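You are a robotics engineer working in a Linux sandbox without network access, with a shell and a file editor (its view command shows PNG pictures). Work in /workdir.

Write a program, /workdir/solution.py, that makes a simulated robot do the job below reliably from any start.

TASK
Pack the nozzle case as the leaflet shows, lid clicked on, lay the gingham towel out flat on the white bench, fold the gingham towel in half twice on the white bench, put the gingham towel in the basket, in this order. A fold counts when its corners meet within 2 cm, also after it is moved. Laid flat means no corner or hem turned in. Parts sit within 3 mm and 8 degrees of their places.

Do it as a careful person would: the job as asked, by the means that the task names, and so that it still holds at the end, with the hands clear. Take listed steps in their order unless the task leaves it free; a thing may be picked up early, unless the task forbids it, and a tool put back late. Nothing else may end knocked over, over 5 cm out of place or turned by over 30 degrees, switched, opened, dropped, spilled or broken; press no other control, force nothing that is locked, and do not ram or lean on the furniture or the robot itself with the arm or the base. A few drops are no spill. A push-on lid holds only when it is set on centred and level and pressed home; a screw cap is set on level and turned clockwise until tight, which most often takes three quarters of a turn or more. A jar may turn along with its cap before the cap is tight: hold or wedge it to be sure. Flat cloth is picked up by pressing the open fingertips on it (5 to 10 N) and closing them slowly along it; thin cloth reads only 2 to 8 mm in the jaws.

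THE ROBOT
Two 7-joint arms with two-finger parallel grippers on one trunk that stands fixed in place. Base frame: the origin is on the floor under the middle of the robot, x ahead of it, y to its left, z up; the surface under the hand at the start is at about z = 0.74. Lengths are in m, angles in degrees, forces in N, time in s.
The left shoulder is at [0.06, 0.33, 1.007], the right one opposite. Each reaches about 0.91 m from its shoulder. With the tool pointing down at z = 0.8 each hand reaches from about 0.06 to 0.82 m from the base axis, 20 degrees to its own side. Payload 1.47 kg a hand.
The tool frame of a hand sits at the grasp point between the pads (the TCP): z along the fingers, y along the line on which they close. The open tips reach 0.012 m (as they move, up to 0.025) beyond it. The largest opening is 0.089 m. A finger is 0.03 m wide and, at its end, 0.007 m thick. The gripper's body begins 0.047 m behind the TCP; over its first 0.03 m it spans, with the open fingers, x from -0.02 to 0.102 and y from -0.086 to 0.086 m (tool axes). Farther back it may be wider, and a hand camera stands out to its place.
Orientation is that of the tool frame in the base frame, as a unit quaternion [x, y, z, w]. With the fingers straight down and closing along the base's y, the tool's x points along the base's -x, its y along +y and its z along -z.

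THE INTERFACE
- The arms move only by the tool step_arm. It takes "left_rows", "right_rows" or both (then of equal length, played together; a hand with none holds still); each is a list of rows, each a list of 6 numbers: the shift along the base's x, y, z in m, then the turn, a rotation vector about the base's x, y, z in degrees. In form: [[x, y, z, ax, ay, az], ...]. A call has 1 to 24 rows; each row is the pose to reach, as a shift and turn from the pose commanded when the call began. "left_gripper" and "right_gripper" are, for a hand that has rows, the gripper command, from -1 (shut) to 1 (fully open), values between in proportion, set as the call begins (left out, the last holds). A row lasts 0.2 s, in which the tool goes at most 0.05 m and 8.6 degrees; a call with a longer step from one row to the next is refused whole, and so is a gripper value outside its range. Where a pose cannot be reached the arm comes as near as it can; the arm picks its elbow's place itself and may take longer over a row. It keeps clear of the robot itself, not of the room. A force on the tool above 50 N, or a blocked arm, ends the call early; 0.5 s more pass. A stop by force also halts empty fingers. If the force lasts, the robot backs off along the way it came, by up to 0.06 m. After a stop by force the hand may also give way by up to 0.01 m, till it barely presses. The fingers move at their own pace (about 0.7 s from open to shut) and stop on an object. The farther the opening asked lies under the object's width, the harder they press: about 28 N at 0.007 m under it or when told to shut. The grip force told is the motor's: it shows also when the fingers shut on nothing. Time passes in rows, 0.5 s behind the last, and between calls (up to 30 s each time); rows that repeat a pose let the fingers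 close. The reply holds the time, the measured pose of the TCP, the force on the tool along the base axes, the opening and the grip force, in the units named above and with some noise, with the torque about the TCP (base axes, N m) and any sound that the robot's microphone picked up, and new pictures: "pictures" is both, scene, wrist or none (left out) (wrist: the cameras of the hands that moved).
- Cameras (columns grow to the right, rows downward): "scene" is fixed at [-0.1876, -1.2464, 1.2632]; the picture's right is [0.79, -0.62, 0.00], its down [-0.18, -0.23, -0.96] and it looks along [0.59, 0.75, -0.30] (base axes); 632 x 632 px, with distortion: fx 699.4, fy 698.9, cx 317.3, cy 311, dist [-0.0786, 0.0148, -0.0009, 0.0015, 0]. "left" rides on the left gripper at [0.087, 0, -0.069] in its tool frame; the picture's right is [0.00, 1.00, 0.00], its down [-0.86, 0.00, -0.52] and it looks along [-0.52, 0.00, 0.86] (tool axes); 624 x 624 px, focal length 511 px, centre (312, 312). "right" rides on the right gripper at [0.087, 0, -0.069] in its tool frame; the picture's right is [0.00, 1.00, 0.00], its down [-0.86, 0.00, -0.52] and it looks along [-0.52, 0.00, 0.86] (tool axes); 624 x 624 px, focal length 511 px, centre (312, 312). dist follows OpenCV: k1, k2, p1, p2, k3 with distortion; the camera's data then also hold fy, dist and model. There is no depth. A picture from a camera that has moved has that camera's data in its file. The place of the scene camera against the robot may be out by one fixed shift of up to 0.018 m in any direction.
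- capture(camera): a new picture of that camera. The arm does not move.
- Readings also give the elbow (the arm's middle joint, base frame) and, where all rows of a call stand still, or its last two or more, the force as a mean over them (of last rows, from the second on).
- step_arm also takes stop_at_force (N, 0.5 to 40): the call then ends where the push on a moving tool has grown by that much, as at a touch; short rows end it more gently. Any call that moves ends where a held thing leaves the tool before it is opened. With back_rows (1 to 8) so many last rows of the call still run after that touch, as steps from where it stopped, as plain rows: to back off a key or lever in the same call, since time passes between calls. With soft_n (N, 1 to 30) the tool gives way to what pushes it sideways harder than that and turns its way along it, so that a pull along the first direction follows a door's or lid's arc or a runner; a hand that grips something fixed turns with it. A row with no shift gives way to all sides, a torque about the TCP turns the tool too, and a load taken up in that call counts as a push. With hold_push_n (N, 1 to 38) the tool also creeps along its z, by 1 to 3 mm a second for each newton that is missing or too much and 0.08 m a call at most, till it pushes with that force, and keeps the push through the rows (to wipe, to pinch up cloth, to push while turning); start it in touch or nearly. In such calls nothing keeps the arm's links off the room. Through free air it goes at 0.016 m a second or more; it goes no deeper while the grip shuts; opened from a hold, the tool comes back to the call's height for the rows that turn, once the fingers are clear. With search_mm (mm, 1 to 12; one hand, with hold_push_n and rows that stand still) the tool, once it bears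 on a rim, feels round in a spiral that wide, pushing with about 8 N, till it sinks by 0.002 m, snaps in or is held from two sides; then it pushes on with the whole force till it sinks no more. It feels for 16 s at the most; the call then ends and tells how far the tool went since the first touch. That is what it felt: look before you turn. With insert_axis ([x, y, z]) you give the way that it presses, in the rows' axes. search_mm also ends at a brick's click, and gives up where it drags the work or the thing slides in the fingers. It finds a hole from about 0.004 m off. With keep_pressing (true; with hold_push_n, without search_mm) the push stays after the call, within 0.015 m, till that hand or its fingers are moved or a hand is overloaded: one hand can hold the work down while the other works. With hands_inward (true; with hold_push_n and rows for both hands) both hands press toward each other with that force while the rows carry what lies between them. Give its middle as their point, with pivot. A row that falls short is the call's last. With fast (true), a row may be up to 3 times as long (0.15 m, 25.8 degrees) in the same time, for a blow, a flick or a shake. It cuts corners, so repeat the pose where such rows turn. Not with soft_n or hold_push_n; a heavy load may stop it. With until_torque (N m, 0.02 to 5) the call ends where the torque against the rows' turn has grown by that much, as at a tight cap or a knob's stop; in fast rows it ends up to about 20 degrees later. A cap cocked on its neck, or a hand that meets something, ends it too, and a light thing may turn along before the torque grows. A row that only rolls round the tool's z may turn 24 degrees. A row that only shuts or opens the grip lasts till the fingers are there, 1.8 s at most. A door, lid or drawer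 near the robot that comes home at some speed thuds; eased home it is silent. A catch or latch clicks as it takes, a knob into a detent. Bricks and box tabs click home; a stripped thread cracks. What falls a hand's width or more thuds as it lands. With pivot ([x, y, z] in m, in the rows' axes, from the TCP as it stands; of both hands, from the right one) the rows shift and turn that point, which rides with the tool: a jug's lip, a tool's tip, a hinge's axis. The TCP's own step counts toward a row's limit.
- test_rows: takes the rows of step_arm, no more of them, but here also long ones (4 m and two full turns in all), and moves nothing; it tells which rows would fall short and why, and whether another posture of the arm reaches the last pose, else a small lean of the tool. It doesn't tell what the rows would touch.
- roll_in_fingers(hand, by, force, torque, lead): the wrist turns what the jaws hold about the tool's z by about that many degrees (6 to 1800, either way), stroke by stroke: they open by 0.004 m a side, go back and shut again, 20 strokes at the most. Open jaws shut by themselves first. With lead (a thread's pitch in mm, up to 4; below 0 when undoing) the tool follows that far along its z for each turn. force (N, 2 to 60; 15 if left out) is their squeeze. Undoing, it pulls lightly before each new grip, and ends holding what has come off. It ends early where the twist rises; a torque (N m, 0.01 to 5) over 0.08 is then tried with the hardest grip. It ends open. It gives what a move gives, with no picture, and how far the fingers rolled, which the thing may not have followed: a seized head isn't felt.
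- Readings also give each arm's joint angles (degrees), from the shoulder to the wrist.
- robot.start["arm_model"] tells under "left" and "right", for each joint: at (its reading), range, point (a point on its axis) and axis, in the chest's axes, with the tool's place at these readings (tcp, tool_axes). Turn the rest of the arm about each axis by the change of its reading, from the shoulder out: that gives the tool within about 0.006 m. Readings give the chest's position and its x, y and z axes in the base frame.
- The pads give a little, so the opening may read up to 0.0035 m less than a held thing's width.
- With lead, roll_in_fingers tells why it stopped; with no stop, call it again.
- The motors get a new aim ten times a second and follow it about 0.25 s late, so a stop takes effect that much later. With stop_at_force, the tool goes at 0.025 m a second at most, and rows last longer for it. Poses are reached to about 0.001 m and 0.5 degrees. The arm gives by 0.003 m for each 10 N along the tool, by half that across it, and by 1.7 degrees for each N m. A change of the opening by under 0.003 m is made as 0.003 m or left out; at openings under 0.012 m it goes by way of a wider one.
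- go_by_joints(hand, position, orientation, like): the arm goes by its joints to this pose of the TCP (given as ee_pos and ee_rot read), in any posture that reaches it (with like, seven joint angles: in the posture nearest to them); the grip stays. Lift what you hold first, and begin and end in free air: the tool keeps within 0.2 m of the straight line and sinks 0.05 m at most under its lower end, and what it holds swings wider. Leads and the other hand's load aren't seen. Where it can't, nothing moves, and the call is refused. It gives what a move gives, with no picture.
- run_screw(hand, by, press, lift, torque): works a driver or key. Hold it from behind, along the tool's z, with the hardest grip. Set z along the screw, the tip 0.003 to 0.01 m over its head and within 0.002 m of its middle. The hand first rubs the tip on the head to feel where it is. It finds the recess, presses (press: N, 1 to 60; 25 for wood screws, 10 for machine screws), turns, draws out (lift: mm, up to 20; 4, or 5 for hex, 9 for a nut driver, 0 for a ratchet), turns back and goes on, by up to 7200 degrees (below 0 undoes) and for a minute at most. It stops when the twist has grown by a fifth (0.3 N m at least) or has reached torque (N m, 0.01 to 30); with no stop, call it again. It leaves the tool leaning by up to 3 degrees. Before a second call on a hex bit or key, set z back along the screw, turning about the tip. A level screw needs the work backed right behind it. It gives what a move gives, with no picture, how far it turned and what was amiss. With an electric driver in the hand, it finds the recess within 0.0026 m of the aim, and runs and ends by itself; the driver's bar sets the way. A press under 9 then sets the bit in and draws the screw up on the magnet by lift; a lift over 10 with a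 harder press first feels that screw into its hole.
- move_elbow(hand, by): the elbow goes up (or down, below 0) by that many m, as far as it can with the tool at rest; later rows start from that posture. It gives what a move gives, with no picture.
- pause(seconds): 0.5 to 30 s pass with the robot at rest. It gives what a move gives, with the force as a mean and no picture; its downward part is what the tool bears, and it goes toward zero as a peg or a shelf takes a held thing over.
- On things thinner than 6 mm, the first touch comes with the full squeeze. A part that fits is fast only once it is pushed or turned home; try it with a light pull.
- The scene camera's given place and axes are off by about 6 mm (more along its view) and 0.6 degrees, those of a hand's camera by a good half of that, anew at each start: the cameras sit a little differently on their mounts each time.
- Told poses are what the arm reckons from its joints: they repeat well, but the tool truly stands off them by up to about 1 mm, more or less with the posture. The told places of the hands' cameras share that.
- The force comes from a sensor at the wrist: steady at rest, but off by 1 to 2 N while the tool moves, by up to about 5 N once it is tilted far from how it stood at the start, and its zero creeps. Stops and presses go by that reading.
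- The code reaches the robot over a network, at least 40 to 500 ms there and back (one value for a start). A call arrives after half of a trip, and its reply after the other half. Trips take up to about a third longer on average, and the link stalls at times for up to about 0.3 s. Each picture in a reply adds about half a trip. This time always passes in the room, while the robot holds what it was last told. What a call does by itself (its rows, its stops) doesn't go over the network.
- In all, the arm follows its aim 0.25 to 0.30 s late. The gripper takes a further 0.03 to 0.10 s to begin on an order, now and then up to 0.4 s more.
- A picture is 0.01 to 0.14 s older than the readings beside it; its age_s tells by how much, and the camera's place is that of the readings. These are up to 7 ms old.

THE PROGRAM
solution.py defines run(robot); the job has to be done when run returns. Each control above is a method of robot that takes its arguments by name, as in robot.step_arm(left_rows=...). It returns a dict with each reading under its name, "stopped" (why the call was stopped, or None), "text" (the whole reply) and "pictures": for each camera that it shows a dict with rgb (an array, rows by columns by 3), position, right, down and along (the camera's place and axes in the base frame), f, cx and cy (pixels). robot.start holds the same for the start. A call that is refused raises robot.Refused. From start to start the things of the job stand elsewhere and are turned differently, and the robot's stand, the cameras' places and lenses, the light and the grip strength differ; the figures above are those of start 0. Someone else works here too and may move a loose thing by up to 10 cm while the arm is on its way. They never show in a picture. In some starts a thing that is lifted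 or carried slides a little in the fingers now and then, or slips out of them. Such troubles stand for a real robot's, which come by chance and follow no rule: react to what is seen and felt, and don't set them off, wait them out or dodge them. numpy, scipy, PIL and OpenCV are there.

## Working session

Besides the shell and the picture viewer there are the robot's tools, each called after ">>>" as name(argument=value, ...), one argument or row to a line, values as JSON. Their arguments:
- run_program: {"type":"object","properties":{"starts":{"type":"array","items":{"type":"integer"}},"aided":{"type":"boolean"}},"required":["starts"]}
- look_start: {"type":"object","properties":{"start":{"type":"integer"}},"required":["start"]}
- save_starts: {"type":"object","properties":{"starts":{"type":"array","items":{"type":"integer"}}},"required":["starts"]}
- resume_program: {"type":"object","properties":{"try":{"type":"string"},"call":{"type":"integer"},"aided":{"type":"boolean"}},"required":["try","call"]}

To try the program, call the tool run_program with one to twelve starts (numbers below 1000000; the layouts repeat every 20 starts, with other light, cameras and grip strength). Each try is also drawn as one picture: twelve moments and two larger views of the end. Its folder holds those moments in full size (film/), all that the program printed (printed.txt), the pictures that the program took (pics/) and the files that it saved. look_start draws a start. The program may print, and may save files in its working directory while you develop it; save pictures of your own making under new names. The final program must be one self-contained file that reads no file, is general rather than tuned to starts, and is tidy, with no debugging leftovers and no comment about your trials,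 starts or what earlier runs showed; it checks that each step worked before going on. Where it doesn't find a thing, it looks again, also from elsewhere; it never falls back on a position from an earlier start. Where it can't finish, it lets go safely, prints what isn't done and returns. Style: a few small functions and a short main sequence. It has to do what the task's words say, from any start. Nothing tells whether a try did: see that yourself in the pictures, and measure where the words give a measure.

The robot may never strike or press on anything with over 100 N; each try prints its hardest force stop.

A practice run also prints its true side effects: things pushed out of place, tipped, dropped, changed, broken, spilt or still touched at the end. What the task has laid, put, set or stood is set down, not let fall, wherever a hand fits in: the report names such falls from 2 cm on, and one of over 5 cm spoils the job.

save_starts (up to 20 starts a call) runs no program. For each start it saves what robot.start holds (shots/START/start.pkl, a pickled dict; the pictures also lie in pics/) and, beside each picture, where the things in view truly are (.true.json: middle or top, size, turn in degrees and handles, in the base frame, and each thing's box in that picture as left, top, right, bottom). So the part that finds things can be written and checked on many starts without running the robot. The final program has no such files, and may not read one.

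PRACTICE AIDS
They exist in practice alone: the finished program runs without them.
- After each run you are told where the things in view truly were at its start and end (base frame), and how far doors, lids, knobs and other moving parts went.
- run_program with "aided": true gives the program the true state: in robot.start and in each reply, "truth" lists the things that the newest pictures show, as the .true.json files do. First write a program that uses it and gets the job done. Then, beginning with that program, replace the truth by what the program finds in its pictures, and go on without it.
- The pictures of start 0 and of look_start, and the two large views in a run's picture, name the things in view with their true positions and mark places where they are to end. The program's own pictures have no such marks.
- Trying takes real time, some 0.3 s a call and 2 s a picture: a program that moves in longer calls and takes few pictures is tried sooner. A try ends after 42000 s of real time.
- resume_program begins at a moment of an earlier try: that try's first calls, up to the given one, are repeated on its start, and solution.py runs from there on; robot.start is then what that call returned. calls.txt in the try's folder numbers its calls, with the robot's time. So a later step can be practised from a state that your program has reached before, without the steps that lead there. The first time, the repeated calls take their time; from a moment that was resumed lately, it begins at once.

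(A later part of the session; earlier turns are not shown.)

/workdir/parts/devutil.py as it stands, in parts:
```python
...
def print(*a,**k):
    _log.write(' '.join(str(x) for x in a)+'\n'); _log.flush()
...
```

>>> run_program(
  starts=[1904,1905,1906,1907,1908,1909,1910,1911,1912,1913,1914,1918],
  aided=true,
)

```text
start 1904: the program ran to its end; ended at 452 s after 275 calls; force stops 0; side effects: none; picture: runs/134_start1904/film.png
truly, at the start (base frame, m): nozzle case middle [0.503, -0.43, 0.76], turned -88.0 degrees; large piping nozzle middle [0.416, -0.369, 0.764], turned -88.0 degrees; large piping nozzle middle [0.353, -0.414, 0.764], turned -88.0 degrees; large piping nozzle middle [0.419, -0.455, 0.764], turned -88.0 degrees; large piping nozzle middle [0.356, -0.5, 0.764], turned -88.0 degrees; small piping nozzle middle [0.351, -0.371, 0.759], turned -88.0 degrees; small piping nozzle middle [0.418, -0.412, 0.759], turned -88.0 degrees; small piping nozzle middle [0.354, -0.457, 0.759], turned -88.0 degrees; small piping nozzle middle [0.421, -0.498, 0.759], turned -88.0 degrees; nozzle case lid middle [0.588, -0.427, 0.769], turned -88.0 degrees; gingham towel middle [0.454, -0.077, 0.762], its own corners [[0.441, -0.052, 0.741], [0.523, -0.2, 0.745], [0.374, -0.182, 0.741], [0.417, 0.093, 0.761]], 21% lying open; white bench top [0.596, -0.055, 0.74], turned -90.0 degrees; nozzle leaflet middle [0.756, -0.03, 0.873], turned -81.0 degrees; draining tray middle [0.463, -0.432, 0.744], turned -88.0 degrees; basket middle [0.484, 0.351, 0.762], turned -87.0 degrees
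truly, at the end (base frame, m): nozzle case middle [0.503, -0.43, 0.76], turned -88.0 degrees; large piping nozzle middle [0.416, -0.369, 0.764], turned -88.0 degrees; large piping nozzle middle [0.353, -0.414, 0.764], turned -88.0 degrees; large piping nozzle middle [0.419, -0.455, 0.764], turned -88.0 degrees; large piping nozzle middle [0.356, -0.5, 0.764], turned -88.0 degrees; small piping nozzle middle [0.351, -0.371, 0.759], turned -88.0 degrees; small piping nozzle middle [0.418, -0.412, 0.759], turned -88.0 degrees; small piping nozzle middle [0.354, -0.457, 0.759], turned -88.0 degrees; small piping nozzle middle [0.421, -0.498, 0.759], turned -88.0 degrees; nozzle case lid middle [0.588, -0.427, 0.769], turned -88.0 degrees; gingham towel middle [0.469, 0.351, 0.749], its own corners [[0.584, 0.282, 0.756], [0.585, 0.287, 0.756], [0.587, 0.286, 0.746], [0.588, 0.284, 0.756]], 26% lying open; white bench top [0.596, -0.055, 0.74], turned -90.0 degrees; basket top [0.484, 0.351, 0.745], turned -87.0 degrees; draining tray middle [0.463, -0.432, 0.744], turned -88.0 degrees; nozzle leaflet middle [0.756, -0.03, 0.873], turned -81.0 degrees; basket middle [0.484, 0.351, 0.762], turned -87.0 degrees
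The case is packed and shut, and the towel lies folded in the basket.

start 1905: the program ran to its end; ended at 429 s after 283 calls; force stops 0; side effects: none; picture: runs/134_start1905/film.png
truly, at the start (base frame, m): nozzle case middle [0.551, -0.38, 0.76], turned -90.0 degrees; large piping nozzle middle [0.466, -0.316, 0.764], turned -90.0 degrees; large piping nozzle middle [0.401, -0.359, 0.764], turned -90.0 degrees; large piping nozzle middle [0.466, -0.402, 0.764], turned -90.0 degrees; large piping nozzle middle [0.401, -0.445, 0.764], turned -90.0 degrees; small piping nozzle middle [0.401, -0.316, 0.759], turned -90.0 degrees; small piping nozzle middle [0.466, -0.359, 0.759], turned -90.0 degrees; small piping nozzle middle [0.401, -0.402, 0.759], turned -90.0 degrees; small piping nozzle middle [0.466, -0.445, 0.759], turned -90.0 degrees; nozzle case lid middle [0.636, -0.38, 0.769], turned -90.0 degrees; gingham towel middle [0.504, -0.027, 0.762], its own corners [[0.491, -0.003, 0.741], [0.573, -0.15, 0.745], [0.424, -0.132, 0.741], [0.467, 0.143, 0.761]], 21% lying open; white bench top [0.646, -0.005, 0.74], turned -90.0 degrees; basket top [0.498, 0.419, 0.745], turned -88.0 degrees; draining tray middle [0.511, -0.38, 0.744], turned -90.0 degrees; nozzle leaflet middle [0.816, -0.026, 0.873], turned -82.0 degrees
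truly, at the end (base frame, m): nozzle case middle [0.551, -0.38, 0.76], turned -90.0 degrees; large piping nozzle middle [0.466, -0.316, 0.764], turned -90.0 degrees; large piping nozzle middle [0.401, -0.359, 0.764], turned -90.0 degrees; large piping nozzle middle [0.466, -0.402, 0.764], turned -90.0 degrees; large piping nozzle middle [0.401, -0.445, 0.764], turned -90.0 degrees; small piping nozzle middle [0.401, -0.316, 0.759], turned -90.0 degrees; small piping nozzle middle [0.466, -0.359, 0.759], turned -90.0 degrees; small piping nozzle middle [0.401, -0.402, 0.759], turned -90.0 degrees; small piping nozzle middle [0.466, -0.445, 0.759], turned -90.0 degrees; nozzle case lid middle [0.636, -0.38, 0.769], turned -90.0 degrees; gingham towel middle [0.489, 0.429, 0.75], its own corners [[0.6, 0.347, 0.752], [0.594, 0.364, 0.766], [0.598, 0.36, 0.746], [0.598, 0.356, 0.749]], 26% lying open; white bench top [0.646, -0.005, 0.74], turned -90.0 degrees; basket top [0.498, 0.419, 0.745], turned -88.0 degrees; nozzle leaflet middle [0.816, -0.026, 0.873], turned -82.0 degrees; draining tray middle [0.511, -0.38, 0.744], turned -90.0 degrees; basket middle [0.498, 0.419, 0.762], turned -88.0 degrees
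The case is packed and shut, and the towel lies folded in the basket.

start 1906: the program ran to its end; ended at 418 s after 242 calls; force stops 0; side effects: none; picture: runs/134_start1906/film.png
truly, at the start (base frame, m): nozzle case middle [0.503, -0.208, 0.76], turned -94.0 degrees; large piping nozzle middle [0.423, -0.138, 0.764], turned -94.0 degrees; large piping nozzle middle [0.355, -0.177, 0.764], turned -94.0 degrees; large piping nozzle middle [0.417, -0.224, 0.764], turned -94.0 degrees; large piping nozzle middle [0.35, -0.263, 0.764], turned -94.0 degrees; small piping nozzle middle [0.358, -0.134, 0.759], turned -94.0 degrees; small piping nozzle middle [0.42, -0.181, 0.759], turned -94.0 degrees; small piping nozzle middle [0.352, -0.22, 0.759], turned -94.0 degrees; small piping nozzle middle [0.415, -0.267, 0.759], turned -94.0 degrees; nozzle case lid middle [0.588, -0.213, 0.769], turned -94.0 degrees; gingham towel middle [0.454, 0.123, 0.762], its own corners [[0.441, 0.147, 0.741], [0.523, 0.0, 0.745], [0.374, 0.018, 0.741], [0.417, 0.293, 0.761]], 21% lying open; white bench top [0.596, 0.145, 0.74], turned -90.0 degrees; basket top [0.476, 0.564, 0.745], turned -90.0 degrees; draining tray middle [0.464, -0.205, 0.744], turned -94.0 degrees; nozzle leaflet middle [0.773, 0.165, 0.873], turned -100.0 degrees
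truly, at the end (base frame, m): nozzle case middle [0.503, -0.208, 0.76], turned -94.0 degrees; large piping nozzle middle [0.423, -0.138, 0.764], turned -94.0 degrees; large piping nozzle middle [0.355, -0.177, 0.764], turned -94.0 degrees; large piping nozzle middle [0.417, -0.224, 0.764], turned -94.0 degrees; large piping nozzle middle [0.35, -0.263, 0.764], turned -94.0 degrees; small piping nozzle middle [0.358, -0.134, 0.759], turned -94.0 degrees; small piping nozzle middle [0.42, -0.181, 0.759], turned -94.0 degrees; small piping nozzle middle [0.352, -0.22, 0.759], turned -94.0 degrees; small piping nozzle middle [0.415, -0.267, 0.759], turned -94.0 degrees; nozzle case lid middle [0.588, -0.213, 0.769], turned -94.0 degrees; gingham towel middle [0.465, 0.583, 0.751], its own corners [[0.568, 0.5, 0.748], [0.573, 0.508, 0.75], [0.571, 0.516, 0.747], [0.566, 0.51, 0.748]], 25% lying open; basket top [0.476, 0.564, 0.745], turned -90.0 degrees; draining tray middle [0.464, -0.205, 0.744], turned -94.0 degrees; basket middle [0.476, 0.564, 0.762], turned -90.0 degrees; nozzle leaflet middle [0.773, 0.165, 0.873], turned -100.0 degrees
The case is packed and shut, and the towel lies folded in the basket.

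start 1907: the program ran to its end; ended at 534 s after 283 calls; force stops 0; side effects: none; picture: runs/134_start1907/film.png
truly, at the start (base frame, m): nozzle case middle [0.501, -0.234, 0.76], turned -92.0 degrees; large piping nozzle middle [0.418, -0.167, 0.764], turned -92.0 degrees; large piping nozzle middle [0.352, -0.208, 0.764], turned -92.0 degrees; large piping nozzle middle [0.415, -0.253, 0.764], turned -92.0 degrees; large piping nozzle middle [0.349, -0.294, 0.764], turned -92.0 degrees; small piping nozzle middle [0.353, -0.165, 0.759], turned -92.0 degrees; small piping nozzle middle [0.417, -0.21, 0.759], turned -92.0 degrees; small piping nozzle middle [0.35, -0.251, 0.759], turned -92.0 degrees; small piping nozzle middle [0.414, -0.296, 0.759], turned -92.0 degrees; nozzle case lid middle [0.586, -0.237, 0.769], turned -92.0 degrees; gingham towel middle [0.454, 0.123, 0.762], its own corners [[0.441, 0.147, 0.741], [0.523, 0.0, 0.745], [0.374, 0.018, 0.741], [0.417, 0.293, 0.761]], 21% lying open; white bench top [0.596, 0.145, 0.74], turned -90.0 degrees; basket top [0.471, 0.506, 0.745], turned -98.0 degrees; draining tray middle [0.461, -0.233, 0.744], turned -92.0 degrees; nozzle leaflet middle [0.778, 0.161, 0.873], turned -90.0 degrees
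truly, at the end (base frame, m): nozzle case middle [0.501, -0.236, 0.76], turned -91.0 degrees; large piping nozzle middle [0.418, -0.17, 0.764], turned -91.0 degrees; large piping nozzle middle [0.352, -0.212, 0.764], turned -91.0 degrees; large piping nozzle middle [0.416, -0.256, 0.764], turned -91.0 degrees; large piping nozzle middle [0.35, -0.298, 0.764], turned -91.0 degrees; small piping nozzle middle [0.353, -0.169, 0.759], turned -91.0 degrees; small piping nozzle middle [0.417, -0.213, 0.759], turned -91.0 degrees; small piping nozzle middle [0.351, -0.255, 0.759], turned -91.0 degrees; small piping nozzle middle [0.415, -0.299, 0.759], turned -91.0 degrees; nozzle case lid middle [0.586, -0.238, 0.769], turned -91.0 degrees; gingham towel middle [0.462, 0.516, 0.748], its own corners [[0.552, 0.417, 0.756], [0.556, 0.426, 0.756], [0.559, 0.423, 0.75], [0.553, 0.418, 0.749]], 26% lying open; white bench top [0.596, 0.145, 0.74], turned -90.0 degrees; basket top [0.471, 0.506, 0.745], turned -98.0 degrees; draining tray middle [0.461, -0.236, 0.744], turned -91.0 degrees; basket middle [0.471, 0.506, 0.762], turned -98.0 degrees; nozzle leaflet middle [0.778, 0.161, 0.873], turned -90.0 degrees
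The case is packed and shut, and the towel lies folded in the basket.

start 1908: the program ran to its end; ended at 456 s after 275 calls; force stops 0; side effects: none; picture: runs/134_start1908/film.png
truly, at the start (base frame, m): nozzle case middle [0.501, -0.28, 0.76], turned -90.0 degrees; large piping nozzle middle [0.416, -0.216, 0.764], turned -90.0 degrees; large piping nozzle middle [0.351, -0.259, 0.764], turned -90.0 degrees; large piping nozzle middle [0.416, -0.302, 0.764], turned -90.0 degrees; large piping nozzle middle [0.351, -0.345, 0.764], turned -90.0 degrees; small piping nozzle middle [0.351, -0.216, 0.759], turned -90.0 degrees; small piping nozzle middle [0.416, -0.259, 0.759], turned -90.0 degrees; small piping nozzle middle [0.351, -0.302, 0.759], turned -90.0 degrees; small piping nozzle middle [0.416, -0.345, 0.759], turned -90.0 degrees; nozzle case lid middle [0.586, -0.28, 0.769], turned -90.0 degrees; gingham towel middle [0.454, 0.073, 0.762], its own corners [[0.441, 0.097, 0.741], [0.523, -0.05, 0.745], [0.374, -0.032, 0.741], [0.417, 0.243, 0.761]], 21% lying open; white bench top [0.596, 0.095, 0.74], turned -90.0 degrees; draining tray middle [0.461, -0.28, 0.744], turned -90.0 degrees
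truly, at the end (base frame, m): nozzle case middle [0.501, -0.28, 0.76], turned -90.0 degrees; large piping nozzle middle [0.416, -0.216, 0.764], turned -90.0 degrees; large piping nozzle middle [0.351, -0.259, 0.764], turned -90.0 degrees; large piping nozzle middle [0.416, -0.302, 0.764], turned -90.0 degrees; large piping nozzle middle [0.351, -0.345, 0.764], turned -90.0 degrees; small piping nozzle middle [0.351, -0.216, 0.759], turned -90.0 degrees; small piping nozzle middle [0.416, -0.259, 0.759], turned -90.0 degrees; small piping nozzle middle [0.351, -0.302, 0.759], turned -90.0 degrees; small piping nozzle middle [0.416, -0.345, 0.759], turned -90.0 degrees; nozzle case lid middle [0.586, -0.28, 0.769], turned -90.0 degrees; gingham towel middle [0.421, 0.48, 0.749], its own corners [[0.526, 0.379, 0.747], [0.529, 0.399, 0.75], [0.53, 0.41, 0.746], [0.53, 0.406, 0.749]], 28% lying open; white bench top [0.596, 0.095, 0.74], turned -90.0 degrees; basket top [0.427, 0.479, 0.745], turned -92.0 degrees; draining tray middle [0.461, -0.28, 0.744], turned -90.0 degrees; nozzle leaflet middle [0.785, 0.098, 0.873], turned -98.0 degrees; basket middle [0.427, 0.479, 0.762], turned -92.0 degrees
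The case is packed and shut, and the towel lies folded in the basket.

start 1909: the program ran to its end; ended at 450 s after 291 calls; force stops 0; side effects: none; picture: runs/134_start1909/film.png
truly, at the start (base frame, m): nozzle case middle [0.552, -0.368, 0.76], turned -88.0 degrees; large piping nozzle middle [0.465, -0.306, 0.764], turned -88.0 degrees; large piping nozzle middle [0.401, -0.352, 0.764], turned -88.0 degrees; large piping nozzle middle [0.468, -0.392, 0.764], turned -88.0 degrees; large piping nozzle middle [0.405, -0.438, 0.764], turned -88.0 degrees; small piping nozzle middle [0.4, -0.309, 0.759], turned -88.0 degrees; small piping nozzle middle [0.466, -0.349, 0.759], turned -88.0 degrees; small piping nozzle middle [0.403, -0.395, 0.759], turned -88.0 degrees; small piping nozzle middle [0.47, -0.435, 0.759], turned -88.0 degrees; nozzle case lid middle [0.637, -0.364, 0.769], turned -88.0 degrees; gingham towel middle [0.504, -0.027, 0.762], its own corners [[0.491, -0.003, 0.741], [0.573, -0.15, 0.745], [0.424, -0.132, 0.741], [0.467, 0.143, 0.761]], 21% lying open; white bench top [0.646, -0.005, 0.74], turned -90.0 degrees; basket top [0.512, 0.389, 0.745], turned -90.0 degrees; draining tray middle [0.512, -0.369, 0.744], turned -88.0 degrees; nozzle leaflet middle [0.817, 0.024, 0.873], turned -92.0 degrees
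truly, at the end (base frame, m): nozzle case middle [0.552, -0.368, 0.76], turned -88.0 degrees; large piping nozzle middle [0.465, -0.306, 0.764], turned -88.0 degrees; large piping nozzle middle [0.401, -0.352, 0.764], turned -88.0 degrees; large piping nozzle middle [0.468, -0.392, 0.764], turned -88.0 degrees; large piping nozzle middle [0.405, -0.438, 0.764], turned -88.0 degrees; small piping nozzle middle [0.4, -0.309, 0.759], turned -88.0 degrees; small piping nozzle middle [0.466, -0.349, 0.759], turned -88.0 degrees; small piping nozzle middle [0.403, -0.395, 0.759], turned -88.0 degrees; small piping nozzle middle [0.47, -0.435, 0.759], turned -88.0 degrees; nozzle case lid middle [0.637, -0.364, 0.769], turned -88.0 degrees; gingham towel middle [0.502, 0.394, 0.749], its own corners [[0.611, 0.313, 0.754], [0.61, 0.322, 0.754], [0.609, 0.318, 0.75], [0.614, 0.318, 0.753]], 26% lying open; white bench top [0.646, -0.005, 0.74], turned -90.0 degrees; basket top [0.512, 0.389, 0.745], turned -90.0 degrees; draining tray middle [0.512, -0.369, 0.744], turned -88.0 degrees; basket middle [0.512, 0.389, 0.762], turned -90.0 degrees; nozzle leaflet middle [0.817, 0.024, 0.873], turned -92.0 degrees
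The case is packed and shut, and the towel lies folded in the basket.

start 1910: the program ran to its end; ended at 537 s after 324 calls; force stops 0; side effects: none; picture: runs/134_start1910/film.png
truly, at the start (base frame, m): nozzle case middle [0.554, -0.278, 0.76], turned -92.0 degrees; large piping nozzle middle [0.472, -0.21, 0.764], turned -92.0 degrees; large piping nozzle middle [0.405, -0.25, 0.764], turned -92.0 degrees; large piping nozzle middle [0.468, -0.296, 0.764], turned -92.0 degrees; large piping nozzle middle [0.401, -0.336, 0.764], turned -92.0 degrees; small piping nozzle middle [0.407, -0.207, 0.759], turned -92.0 degrees; small piping nozzle middle [0.47, -0.253, 0.759], turned -92.0 degrees; small piping nozzle middle [0.403, -0.293, 0.759], turned -92.0 degrees; small piping nozzle middle [0.466, -0.339, 0.759], turned -92.0 degrees; nozzle case lid middle [0.639, -0.281, 0.769], turned -92.0 degrees; gingham towel middle [0.504, 0.073, 0.762], its own corners [[0.491, 0.097, 0.741], [0.573, -0.05, 0.745], [0.424, -0.032, 0.741], [0.467, 0.243, 0.761]], 21% lying open; white bench top [0.646, 0.095, 0.74], turned -90.0 degrees; basket top [0.479, 0.448, 0.745], turned -85.0 degrees; draining tray middle [0.514, -0.276, 0.744], turned -92.0 degrees; nozzle leaflet middle [0.805, 0.079, 0.873], turned -83.0 degrees
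truly, at the end (base frame, m): nozzle case middle [0.562, -0.283, 0.76], turned -93.0 degrees; large piping nozzle middle [0.48, -0.215, 0.764], turned -93.0 degrees; large piping nozzle middle [0.413, -0.255, 0.764], turned -93.0 degrees; large piping nozzle middle [0.476, -0.301, 0.764], turned -93.0 degrees; large piping nozzle middle [0.409, -0.341, 0.764], turned -93.0 degrees; small piping nozzle middle [0.415, -0.212, 0.759], turned -93.0 degrees; small piping nozzle middle [0.478, -0.258, 0.759], turned -93.0 degrees; small piping nozzle middle [0.411, -0.298, 0.759], turned -93.0 degrees; small piping nozzle middle [0.474, -0.344, 0.759], turned -93.0 degrees; nozzle case lid middle [0.647, -0.287, 0.769], turned -93.0 degrees; gingham towel middle [0.463, 0.467, 0.75], its own corners [[0.573, 0.39, 0.747], [0.573, 0.396, 0.749], [0.581, 0.412, 0.748], [0.577, 0.404, 0.747]], 26% lying open; white bench top [0.646, 0.095, 0.74], turned -90.0 degrees; basket top [0.479, 0.448, 0.745], turned -85.0 degrees; draining tray middle [0.522, -0.282, 0.744], turned -93.0 degrees; nozzle leaflet middle [0.805, 0.079, 0.873], turned -83.0 degrees; basket middle [0.479, 0.448, 0.762], turned -85.0 degrees
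The case is packed and shut, and the towel lies folded in the basket.

start 1911: the program ran to its end; ended at 488 s after 295 calls; force stops 0; side effects: none; picture: runs/134_start1911/film.png
truly, at the start (base frame, m): nozzle case middle [0.501, -0.28, 0.76], turned -90.0 degrees; large piping nozzle middle [0.416, -0.215, 0.764], turned -90.0 degrees; large piping nozzle middle [0.351, -0.258, 0.764], turned -90.0 degrees; large piping nozzle middle [0.416, -0.301, 0.764], turned -90.0 degrees; large piping nozzle middle [0.351, -0.344, 0.764], turned -90.0 degrees; small piping nozzle middle [0.351, -0.215, 0.759], turned -90.0 degrees; small piping nozzle middle [0.416, -0.258, 0.759], turned -90.0 degrees; small piping nozzle middle [0.351, -0.301, 0.759], turned -90.0 degrees; small piping nozzle middle [0.416, -0.344, 0.759], turned -90.0 degrees; nozzle case lid middle [0.586, -0.28, 0.769], turned -90.0 degrees; gingham towel middle [0.454, 0.073, 0.762], its own corners [[0.441, 0.098, 0.741], [0.523, -0.05, 0.745], [0.374, -0.032, 0.741], [0.417, 0.243, 0.761]], 21% lying open; white bench top [0.596, 0.095, 0.74], turned -90.0 degrees; basket top [0.441, 0.455, 0.745], turned -99.0 degrees; draining tray middle [0.461, -0.28, 0.744], turned -90.0 degrees
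truly, at the end (base frame, m): nozzle case middle [0.501, -0.28, 0.76], turned -90.0 degrees; large piping nozzle middle [0.416, -0.216, 0.764], turned -90.0 degrees; large piping nozzle middle [0.351, -0.259, 0.764], turned -90.0 degrees; large piping nozzle middle [0.416, -0.302, 0.764], turned -90.0 degrees; large piping nozzle middle [0.351, -0.345, 0.764], turned -90.0 degrees; small piping nozzle middle [0.351, -0.216, 0.759], turned -90.0 degrees; small piping nozzle middle [0.416, -0.259, 0.759], turned -90.0 degrees; small piping nozzle middle [0.351, -0.302, 0.759], turned -90.0 degrees; small piping nozzle middle [0.416, -0.345, 0.759], turned -90.0 degrees; nozzle case lid middle [0.586, -0.28, 0.769], turned -90.0 degrees; gingham towel middle [0.423, 0.479, 0.75], its own corners [[0.517, 0.382, 0.747], [0.52, 0.388, 0.75], [0.522, 0.401, 0.748], [0.52, 0.396, 0.749]], 25% lying open; basket top [0.441, 0.455, 0.745], turned -99.0 degrees; draining tray middle [0.461, -0.28, 0.744], turned -90.0 degrees; nozzle leaflet middle [0.78, 0.11, 0.873], turned -105.0 degrees; basket middle [0.441, 0.455, 0.762], turned -99.0 degrees
The case is packed and shut, and the towel lies folded in the basket.

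start 1912: the program ran to its end; ended at 605 s after 328 calls; force stops 0; side effects: nz towel is still touched; picture: runs/134_start1912/film.png
truly, at the start (base frame, m): nozzle case middle [0.605, -0.347, 0.76], turned -91.0 degrees; large piping nozzle middle [0.521, -0.281, 0.764], turned -91.0 degrees; large piping nozzle middle [0.455, -0.323, 0.764], turned -91.0 degrees; large piping nozzle middle [0.52, -0.367, 0.764], turned -91.0 degrees; large piping nozzle middle [0.454, -0.409, 0.764], turned -91.0 degrees; small piping nozzle middle [0.456, -0.28, 0.759], turned -91.0 degrees; small piping nozzle middle [0.52, -0.324, 0.759], turned -91.0 degrees; small piping nozzle middle [0.455, -0.366, 0.759], turned -91.0 degrees; small piping nozzle middle [0.519, -0.41, 0.759], turned -91.0 degrees; nozzle case lid middle [0.69, -0.348, 0.769], turned -91.0 degrees; gingham towel middle [0.554, -0.027, 0.762], its own corners [[0.541, -0.003, 0.741], [0.623, -0.15, 0.745], [0.474, -0.132, 0.741], [0.517, 0.143, 0.761]], 21% lying open; white bench top [0.696, -0.005, 0.74], turned -90.0 degrees; basket top [0.534, 0.402, 0.745], turned -83.0 degrees; basket middle [0.534, 0.402, 0.762], turned -83.0 degrees; draining tray middle [0.565, -0.346, 0.744], turned -91.0 degrees; nozzle leaflet middle [0.863, -0.004, 0.873], turned -85.0 degrees
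truly, at the end (base frame, m): nozzle case middle [0.605, -0.347, 0.76], turned -91.0 degrees; large piping nozzle middle [0.521, -0.281, 0.764], turned -91.0 degrees; large piping nozzle middle [0.455, -0.323, 0.764], turned -91.0 degrees; large piping nozzle middle [0.52, -0.367, 0.764], turned -91.0 degrees; large piping nozzle middle [0.454, -0.409, 0.764], turned -91.0 degrees; small piping nozzle middle [0.456, -0.28, 0.759], turned -91.0 degrees; small piping nozzle middle [0.52, -0.324, 0.759], turned -91.0 degrees; small piping nozzle middle [0.455, -0.366, 0.759], turned -91.0 degrees; small piping nozzle middle [0.519, -0.41, 0.759], turned -91.0 degrees; nozzle case lid middle [0.69, -0.348, 0.769], turned -91.0 degrees; gingham towel middle [0.508, 0.101, 0.744], its own corners [[0.619, 0.02, 0.75], [0.623, 0.034, 0.749], [0.615, 0.019, 0.746], [0.62, 0.022, 0.748]], 25% lying open; white bench top [0.696, -0.005, 0.74], turned -90.0 degrees; basket middle [0.534, 0.402, 0.762], turned -83.0 degrees; purple t-shirt middle [0.871, 0.435, 0.776], its own corners (two of the hem, then the upper outer ends) [[0.876, 0.355, 0.745], [0.869, 0.428, 0.745], [0.972, 0.481, 0.745], [0.794, 0.382, 0.745]], the middle of its top edge [0.898, 0.518, 0.749], 20% lying open; nozzle leaflet middle [0.863, -0.004, 0.873], turned -85.0 degrees; washing tub middle [0.882, 0.431, 0.782], turned -1.0 degrees
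timeout

start 1913: the program ran to its end; ended at 527 s after 304 calls; force stops 0; side effects: none; picture: runs/134_start1913/film.png
truly, at the start (base frame, m): nozzle case middle [0.453, -0.385, 0.76], turned -93.0 degrees; large piping nozzle middle [0.372, -0.316, 0.764], turned -93.0 degrees; large piping nozzle middle [0.305, -0.355, 0.764], turned -93.0 degrees; large piping nozzle middle [0.367, -0.402, 0.764], turned -93.0 degrees; large piping nozzle middle [0.3, -0.441, 0.764], turned -93.0 degrees; small piping nozzle middle [0.307, -0.312, 0.759], turned -93.0 degrees; small piping nozzle middle [0.37, -0.359, 0.759], turned -93.0 degrees; small piping nozzle middle [0.302, -0.398, 0.759], turned -93.0 degrees; small piping nozzle middle [0.365, -0.445, 0.759], turned -93.0 degrees; nozzle case lid middle [0.538, -0.39, 0.769], turned -93.0 degrees; gingham towel middle [0.404, -0.027, 0.762], its own corners [[0.391, -0.002, 0.741], [0.473, -0.15, 0.745], [0.324, -0.132, 0.741], [0.367, 0.143, 0.761]], 21% lying open; white bench top [0.546, -0.005, 0.74], turned -90.0 degrees; basket top [0.399, 0.371, 0.745], turned -89.0 degrees; nozzle leaflet middle [0.716, -0.041, 0.873], turned -84.0 degrees; draining tray middle [0.413, -0.383, 0.744], turned -93.0 degrees; basket middle [0.399, 0.371, 0.762], turned -89.0 degrees
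truly, at the end (base frame, m): nozzle case middle [0.454, -0.387, 0.76], turned -93.0 degrees; large piping nozzle middle [0.372, -0.318, 0.764], turned -93.0 degrees; large piping nozzle middle [0.305, -0.358, 0.764], turned -93.0 degrees; large piping nozzle middle [0.368, -0.404, 0.764], turned -93.0 degrees; large piping nozzle middle [0.301, -0.444, 0.764], turned -93.0 degrees; small piping nozzle middle [0.307, -0.315, 0.759], turned -93.0 degrees; small piping nozzle middle [0.37, -0.361, 0.759], turned -93.0 degrees; small piping nozzle middle [0.303, -0.401, 0.759], turned -93.0 degrees; small piping nozzle middle [0.366, -0.447, 0.759], turned -93.0 degrees; nozzle case lid middle [0.539, -0.391, 0.769], turned -93.0 degrees; gingham towel middle [0.394, 0.374, 0.749], its own corners [[0.497, 0.275, 0.748], [0.499, 0.293, 0.754], [0.502, 0.306, 0.746], [0.504, 0.306, 0.751]], 27% lying open; white bench top [0.546, -0.005, 0.74], turned -90.0 degrees; basket top [0.399, 0.371, 0.745], turned -89.0 degrees; nozzle leaflet middle [0.716, -0.041, 0.873], turned -84.0 degrees; draining tray middle [0.414, -0.385, 0.744], turned -93.0 degrees; basket middle [0.399, 0.371, 0.762], turned -89.0 degrees
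The case is packed and shut, and the towel lies folded in the basket.

start 1914: the program ran to its end; ended at 601 s after 276 calls; force stops 0; side effects: nz towel is still touched; picture: runs/134_start1914/film.png
truly, at the start (base frame, m): nozzle case middle [0.651, -0.28, 0.76], turned -90.0 degrees; large piping nozzle middle [0.566, -0.215, 0.764], turned -90.0 degrees; large piping nozzle middle [0.501, -0.258, 0.764], turned -90.0 degrees; large piping nozzle middle [0.566, -0.301, 0.764], turned -90.0 degrees; large piping nozzle middle [0.501, -0.344, 0.764], turned -90.0 degrees; small piping nozzle middle [0.501, -0.215, 0.759], turned -90.0 degrees; small piping nozzle middle [0.566, -0.258, 0.759], turned -90.0 degrees; small piping nozzle middle [0.501, -0.301, 0.759], turned -90.0 degrees; small piping nozzle middle [0.566, -0.344, 0.759], turned -90.0 degrees; nozzle case lid middle [0.736, -0.28, 0.769], turned -90.0 degrees; gingham towel middle [0.604, 0.073, 0.762], its own corners [[0.591, 0.098, 0.741], [0.673, -0.05, 0.745], [0.524, -0.032, 0.741], [0.567, 0.243, 0.761]], 21% lying open; white bench top [0.746, 0.095, 0.74], turned -90.0 degrees; basket top [0.591, 0.498, 0.745], turned -88.0 degrees; draining tray middle [0.611, -0.28, 0.744], turned -90.0 degrees
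truly, at the end (base frame, m): nozzle case middle [0.651, -0.28, 0.76], turned -90.0 degrees; large piping nozzle middle [0.566, -0.215, 0.764], turned -90.0 degrees; large piping nozzle middle [0.501, -0.258, 0.764], turned -90.0 degrees; large piping nozzle middle [0.566, -0.301, 0.764], turned -90.0 degrees; large piping nozzle middle [0.501, -0.344, 0.764], turned -90.0 degrees; small piping nozzle middle [0.501, -0.215, 0.759], turned -90.0 degrees; small piping nozzle middle [0.566, -0.258, 0.759], turned -90.0 degrees; small piping nozzle middle [0.501, -0.301, 0.759], turned -90.0 degrees; small piping nozzle middle [0.566, -0.344, 0.759], turned -90.0 degrees; nozzle case lid middle [0.736, -0.28, 0.769], turned -90.0 degrees; gingham towel middle [0.556, 0.103, 0.744], its own corners [[0.665, 0.019, 0.748], [0.668, 0.03, 0.748], [0.665, 0.02, 0.744], [0.669, 0.022, 0.747]], 26% lying open; white bench top [0.746, 0.095, 0.74], turned -90.0 degrees; basket top [0.591, 0.498, 0.745], turned -88.0 degrees; nozzle leaflet middle [0.951, 0.118, 0.873], turned -86.0 degrees; basket middle [0.591, 0.498, 0.762], turned -88.0 degrees; purple t-shirt middle [0.925, 0.514, 0.776], its own corners (two of the hem, then the upper outer ends) [[0.937, 0.435, 0.745], [0.923, 0.507, 0.745], [1.02, 0.57, 0.745], [0.853, 0.454, 0.745]], the middle of its top edge [0.943, 0.6, 0.749], 20% lying open
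timeout

start 1918: the program ran to its end; ended at 418 s after 241 calls; force stops 0; side effects: none; picture: runs/134_start1918/film.png
truly, at the start (base frame, m): nozzle case middle [0.45, -0.24, 0.76], turned -89.0 degrees; large piping nozzle middle [0.365, -0.176, 0.764], turned -89.0 degrees; large piping nozzle middle [0.3, -0.22, 0.764], turned -89.0 degrees; large piping nozzle middle [0.366, -0.262, 0.764], turned -89.0 degrees; large piping nozzle middle [0.301, -0.306, 0.764], turned -89.0 degrees; small piping nozzle middle [0.3, -0.177, 0.759], turned -89.0 degrees; small piping nozzle middle [0.365, -0.219, 0.759], turned -89.0 degrees; small piping nozzle middle [0.301, -0.263, 0.759], turned -89.0 degrees; small piping nozzle middle [0.366, -0.305, 0.759], turned -89.0 degrees; nozzle case lid middle [0.535, -0.239, 0.769], turned -89.0 degrees; gingham towel middle [0.404, 0.123, 0.762], its own corners [[0.391, 0.147, 0.741], [0.473, 0.0, 0.745], [0.324, 0.018, 0.741], [0.367, 0.293, 0.761]], 21% lying open; white bench top [0.546, 0.145, 0.74], turned -90.0 degrees; basket top [0.413, 0.528, 0.745], turned -89.0 degrees; draining tray middle [0.41, -0.24, 0.744], turned -89.0 degrees; nozzle leaflet middle [0.714, 0.114, 0.873], turned -99.0 degrees; basket middle [0.413, 0.528, 0.762], turned -89.0 degrees
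truly, at the end (base frame, m): nozzle case middle [0.45, -0.24, 0.76], turned -89.0 degrees; large piping nozzle middle [0.365, -0.176, 0.764], turned -89.0 degrees; large piping nozzle middle [0.366, -0.262, 0.764], turned -89.0 degrees; large piping nozzle middle [0.301, -0.306, 0.764], turned -89.0 degrees; small piping nozzle middle [0.365, -0.219, 0.759], turned -89.0 degrees; small piping nozzle middle [0.301, -0.263, 0.759], turned -89.0 degrees; small piping nozzle middle [0.366, -0.305, 0.759], turned -89.0 degrees; nozzle case lid middle [0.535, -0.239, 0.769], turned -89.0 degrees; gingham towel middle [0.397, 0.547, 0.751], its own corners [[0.504, 0.467, 0.749], [0.506, 0.471, 0.75], [0.501, 0.482, 0.747], [0.499, 0.475, 0.748]], 24% lying open; basket top [0.413, 0.528, 0.745], turned -89.0 degrees; draining tray middle [0.41, -0.24, 0.744], turned -89.0 degrees; nozzle leaflet middle [0.714, 0.114, 0.873], turned -99.0 degrees; basket middle [0.413, 0.528, 0.762], turned -89.0 degrees
The case is packed and shut, and the towel lies folded in the basket.
```

```bash
cd /workdir; python3 sum4.py 134 | cut -c1-420
```

```text
1904 start:.21 f1:.90 n1:.99 sq-0>25(13) flat:.98 
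   once y155,160,-156,-159 x5,2,-5,-2 z2,1,2,8 Y2.7 X6.5 UNPATTED 6/14 y0,4,-1,-2 x-2,3,-1,1 z12,14,1,12 pull[.01@25] LAID 7/12 y0,4,-1,-3 x-2,2,-1,1 z11,11,1,11 cr3.4/1.9 BASKET 5/11 y-3,2,1,-1 x-2,-1,1,2 z16,16,6,16
1905 start:.21 f1:.94 n1:.99 sq7>20(9) flat:.98 
   once y154,156,-153,-157 x8,-10,0,1 z10,12,1,8 Y10.0 X6.8 UNPATTED 18/24 y-11,5,5,0 x2,-7,2,4 z7,22,1,3 pull[.37@22] LAID 16/20 y-10,3,6,1 x0,-6,2,4 z8,20,1,3 cr3.2/2.0 BASKET 18/23 y-10,7,3,-1 x2,-4,0,0 z12,26,6,9
1906 start:.21 f1:.81 n1:.95 sq1>18(10) flat:.98 
   once y153,160,-155,-157 x5,4,-3,-5 z3,3,3,13 Y2.8 X6.4 UNPATTED 12/13 y-7,1,5,2 x-2,2,0,0 z7,11,3,9 pull[.37@22] LAID 13/13 y-8,0,6,2 x-3,1,0,1 z4,7,3,6 cr3.2/3.6 BASKET 16/16 y-8,0,8,2 x-2,4,2,-4 z8,10,7,8
1907 start:.21 f1:.93 n1:.99 n-1:.99 sq-10>24(10) flat:.95 
   once y152,160,-156,-156 x4,4,0,-10 z4,3,6,12 Y2.9 X6.7 UNPATTED 11/24 y1,5,-3,-3 x0,2,2,-6 z25,28,5,10 pull[.08@26] LAID 10/12 y-1,4,1,-5 x0,3,-1,-2 z10,12,4,5 cr3.2/2.3 BASKET 10/11 y-4,5,2,-3 x-3,1,4,-2 z16,16,10,9
1908 start:.21 f1:.90 f1:.95 f1:.97 n1:.99 sq-2>19(14) flat:.97 
   once y154,160,-153,-161 x6,0,-2,-4 z3,3,1,12 Y2.8 X4.7 UNPATTED 14/15 y-7,-2,7,2 x0,2,-3,0 z5,8,1,4 pull[.45@23] LAID 16/16 y-8,-4,8,2 x-1,2,-2,0 z3,6,1,2 cr12.1/1.9 cr3.1/1.9 BASKET 31/31 y-20,0,12,8 x-3,0,1,1 z7,10,6,9
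1909 start:.21 f1:.82 n1:.95 sq10>19(10) flat:.98 
   once y156,158,-157,-156 x5,2,-5,-1 z2,2,6,11 Y3.6 X6.9 UNPATTED 13/13 y-3,7,-4,-1 x0,2,-4,2 z10,10,6,9 pull[.01@27] LAID 12/12 y-2,7,-4,-1 x0,2,-3,2 z9,8,5,8 cr11.2/2.0 cr3.6/2.0 BASKET 9/9 y-5,4,0,0 x0,-1,-2,3 z14,14,10,13
1910 start:.21 f1:.89 n1:.99 sq9>14(12) sq14>17(15) sq17>22(18) flat:.96 
   once y154,160,-156,-158 x6,2,-4,-3 z7,8,8,17 Y2.8 X6.8 UNPATTED 9/9 y-4,-2,4,1 x-2,-4,2,4 z8,10,5,8 pull[.38@21] LAID 9/10 y-5,-1,4,1 x-2,-4,2,4 z6,8,4,6 cr3.1/4.3 BASKET 23/23 y-10,-4,12,4 x-3,-3,5,1 z7,9,8,7
1911 start:.21 f1:.96 n1:.99 sq2>18(10) flat:.98 
   once y156,159,-155,-159 x3,1,-3,0 z3,3,5,8 Y2.9 X6.5 UNPATTED 12/12 y-8,2,4,2 x-2,2,-1,1 z4,10,3,6 pull[.39@23] LAID 12/12 y-7,1,5,1 x-2,2,-1,2 z3,7,3,5 cr4.0/4.0 BASKET 20/20 y-10,-4,9,4 x-3,0,2,0 z7,10,8,9
1912 start:.21 f1:.86 [pd] n1missmiss:1 n1:1 sq3>20(9) flat:.99 
   once y156,160,-158,-158 x4,1,-4,0 z2,1,6,8 Y3.3 X7.3 UNPATTED 19/19 y-4,11,-6,-2 x0,4,-4,1 z13,10,6,10 pull[-.25@27 -.12@23 -.09@21] LAID 18/18 y-4,11,-5,-2 x0,4,-4,1 z10,9,6,8 !TIMEOUT
1913 start:.21 f1:.93 n1:.99 sq-4>23(16) flat:.96 
   once y156,157,-154,-159 x4,-2,-2,0 z13,12,1,12 Y3.5 X7.2 UNPATTED 20/24 y-12,-4,8,7 x-2,-2,-1,4 z7,22,1,5 pull[-.38@29 -.39@26 -.39@20 -.40@16 -.37@12 -.37@11 -.38@13 -.38@13] LAID 19/20 y-10,-6,8,8 x-3,2,-2,3 z6,5,1,4 cr3.2/2.3 BASKET 32/32 y-20,-2,11,11 x-4,-2,2,4 z8,14,6,11
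1914 start:.21 f1:.89 n1:.99 sq-8>24(23) flat:.78 flat:.78 n1:.99 sq10>19(13) flat:.98 
   once y158,158,-158,-158 x5,4,-5,-5 z3,2,5,8 Y2.9 X6.8 UNPATTED 11/12 y-4,7,-3,-1 x-2,2,-2,2 z8,9,4,7 pull[.15@32] LAID 11/11 y-4,7,-3,-1 x-1,2,-2,2 z7,8,4,6 !TIMEOUT
1918 start:.21 f1:.82 n1:1 sq0>17(12) flat:.98 
   once y156,159,-154,-160 x7,5,-8,-4 z3,2,3,4 Y2.7 X6.4 UNPATTED 12/12 y-5,1,6,-2 x1,4,-4,-1 z5,7,2,3 pull[.33@29] LAID 13/13 y-5,0,7,-2 x0,4,-4,0 z4,6,1,3 cr3.2/3.6 BASKET 15/15 y-7,-3,8,1 x2,4,-2,-4 z9,10,7,8
```

```bash
cd /workdir && cat > t_m.py <<'E'
import glob,sys,re,numpy as np
for d in sorted(sum([glob.glob(f'runs/{r}_*') for r in sys.argv[1:]],[])):
    L=[l.replace('TELL ','').split() for f in ('log.txt','printed.txt') if glob.glob(d+'/'+f) for l in open(d+'/'+f) if l.strip()]
    g=lambda k:[w for w in L if w and w[0]==k]
    if not g('laid'): continue
    def m(w): y=list(map(int,w[3:7])); return 'm%+5.1f in%3d'%((y[0]+y[1]-y[2]-y[3])/2,y[1]-y[0])
    p=g('pull')[-1] if g('pull') else ['','']; once=list(map(int,g('once')[-1][3:7])) if g('once') else [0]*4
    print(d[5:8],d[-4:],'s%d'%(once[1]-once[0]),'Y'+g('shut')[-1][-2] if g('shut') else '',p[1:2],*[x.split('@')[0]+'@%d'%eval(x.split('@')[1].replace('/','-')) for x in (p[2:3]+p[3:][-1:])],'|',m(g('laid')[-1]),'|',*([m(g('basket')[-1]),g('basket')[-1][1]] if g('basket') else []))
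E
python3 t_m.py 097 098 099 '10?' '11?' 129 133 134
```

```text
097 1700 s6 Y3.6 ['s0.31'] 0.08@28 | m +3.0 in  7 | m +3.0 in  9 13/13
097 1701 s3 Y2.8 ['s0.27'] 0.36@27 | m -8.5 in  1 | m-12.5 in  6 16/16
097 1702 s6 Y3.5 ['s0.28'] -0.07@23 | m +1.5 in  5 | m +4.0 in  4 8/10
097 1703 s4 Y2.9 ['s0.28'] -0.00@30 | m +3.0 in  8 | m +7.5 in 20 20/22
097 1704 s2 Y3.1 ['s0.22'] -0.07@28 | m +5.0 in 13 | m +3.0 in 13 13/13
097 1706 s4 Y2.8 ['s0.23'] -0.04@28 | m +0.5 in  8 | m -0.5 in  8 8/9
097 1707 s6 Y2.8 ['s0.25'] -0.02@27 | m +3.0 in  7 | m +2.5 in  8 9/10
097 1710 s7 Y2.8 ['s0.24'] -0.07@30 | m +6.5 in  8 | m +5.0 in 13 16/16
097 1712 s4 Y2.9 ['s-0.43'] 0.01@26 | m -3.0 in  5 |
097 1714 s9 Y2.4 ['s-0.45'] -0.35@19 -0.14@4 | m+17.5 in 20 |
097 1718 s6 Y3.5 ['s0.24'] 0.32@28 | m +0.5 in  8 | m +0.0 in  8 8/8
100 1713 s2 Y2.9 ['s0.24'] 0.03@29 | m +4.5 in 10 | m +1.5 in  8 8/10
104 1714 s-3 Y3.7 ['s0.26'] -0.22@34 -0.09@28 | m +8.0 in 16 | m +9.5 in 22 24/24
105 1712 s-1 Y3.2 ['s0.25'] 0.10@48 | m+10.5 in  4 | m+10.5 in 22 23/25
110 1714 s2 Y2.7 ['s0.28'] -0.00@37 | m +9.5 in 11 | m+12.5 in 19 26/26
111 1712 s7 Y4.0 ['s0.24'] 0.05@22 | m+11.5 in 16 | m +3.5 in 10 13/14
112 1800 s8 Y2.9 ['s0.28'] 0.36@25 | m +3.5 in  4 | m +1.0 in  8 9/10
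112 1805 s6 Y3.5 ['s0.26'] 0.36@25 | m +1.5 in  6 | m +3.0 in 10 12/13
112 1808 s3 Y2.7 ['s0.26'] 0.33@22 | m -7.5 in  2 | m-21.0 in  7 27/28
112 1809 s6 Y3.7 ['s0.26'] -0.07@27 | m +7.0 in  3 | m +1.0 in  7 8/9
112 1811 s0 Y3.6 ['s0.30'] 0.06@22 | m +7.5 in 15 | m +9.0 in 19 21/25
112 1814 s2 Y2.7 ['s0.24'] -0.08@25 | m +4.0 in 10 | m +2.5 in 11 11/17
112 1816 s7 Y4.2 ['s0.33'] 0.43@27 | m +3.5 in -1 |
112 1817 s4 Y2.7 ['s0.29'] 0.15@24 | m +0.0 in  4 | m -0.5 in  7 7/7
112 1818 s4 Y2.7 ['s0.28'] 0.07@29 | m +5.5 in  9 | m +2.5 in  9 9/9
129 3012 s8 Y3.8 ['s0.31'] -0.47@27 0.48@24 | m +3.5 in 19 |
133 3012 s8 Y2.6 ['s0.32'] -0.16@21 -0.11@23 | m +7.5 in 10 |
134 1904 s5 Y2.7 ['s0.26'] 0.01@25 | m +4.0 in  4 | m -0.5 in  5 5/11
134 1905 s2 Y10.0 ['s0.25'] 0.37@22 | m -7.0 in 13 | m -2.5 in 17 18/23
134 1906 s7 Y2.8 ['s0.27'] 0.37@22 | m -8.0 in  8 | m -9.0 in  8 16/16
134 1907 s8 Y2.9 ['s0.30'] 0.08@26 | m +3.5 in  5 | m +1.0 in  9 10/11
134 1908 s6 Y2.8 ['s0.30'] 0.45@23 | m-11.0 in  4 | m-20.0 in 20 31/31
134 1909 s2 Y3.6 ['s0.24'] 0.01@27 | m +5.0 in  9 | m -0.5 in  9 9/9
134 1910 s6 Y2.8 ['s0.28'] 0.38@21 | m -5.5 in  4 | m-15.0 in  6 23/23
134 1911 s3 Y2.9 ['s0.27'] 0.39@23 | m -6.0 in  8 | m-13.5 in  6 20/20
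134 1912 s4 Y3.3 ['s0.25'] -0.25@27 -0.09@21 | m +7.0 in 15 |
134 1913 s1 Y3.5 ['s0.26'] -0.38@29 -0.38@13 | m-16.0 in  4 | m-22.0 in 18 32/32
134 1914 s0 Y2.9 ['s0.30'] 0.15@32 | m +3.5 in 11 |
134 1918 s3 Y2.7 ['s0.26'] 0.33@29 | m -5.0 in  5 | m -9.5 in  4 15/15
```

```bash
cd /workdir && python3 - <<'E'
import glob,cv2,numpy as np
ims=[]
for d in ['112_start1800','112_start1805','112_start1816','112_start1808','134_start1904','134_start1909','134_start1914','134_start1912','134_start1906','134_start1908','134_start1910','134_start1913']:
    f=sorted(glob.glob(f'runs/{d}/w*_pull.png'))[0]; im=cv2.imread(f)[120:480,40:520]; im=cv2.resize(im,(360,270),interpolation=cv2.INTER_AREA); cv2.putText(im,d[-4:],(3,14),0,.5,(255,0,0),1); ims.append(im)
cv2.imwrite('v/a.png',np.vstack([np.hstack(ims[i:i+4]) for i in range(0,12,4)]))
E
```

```text
(no output)
```

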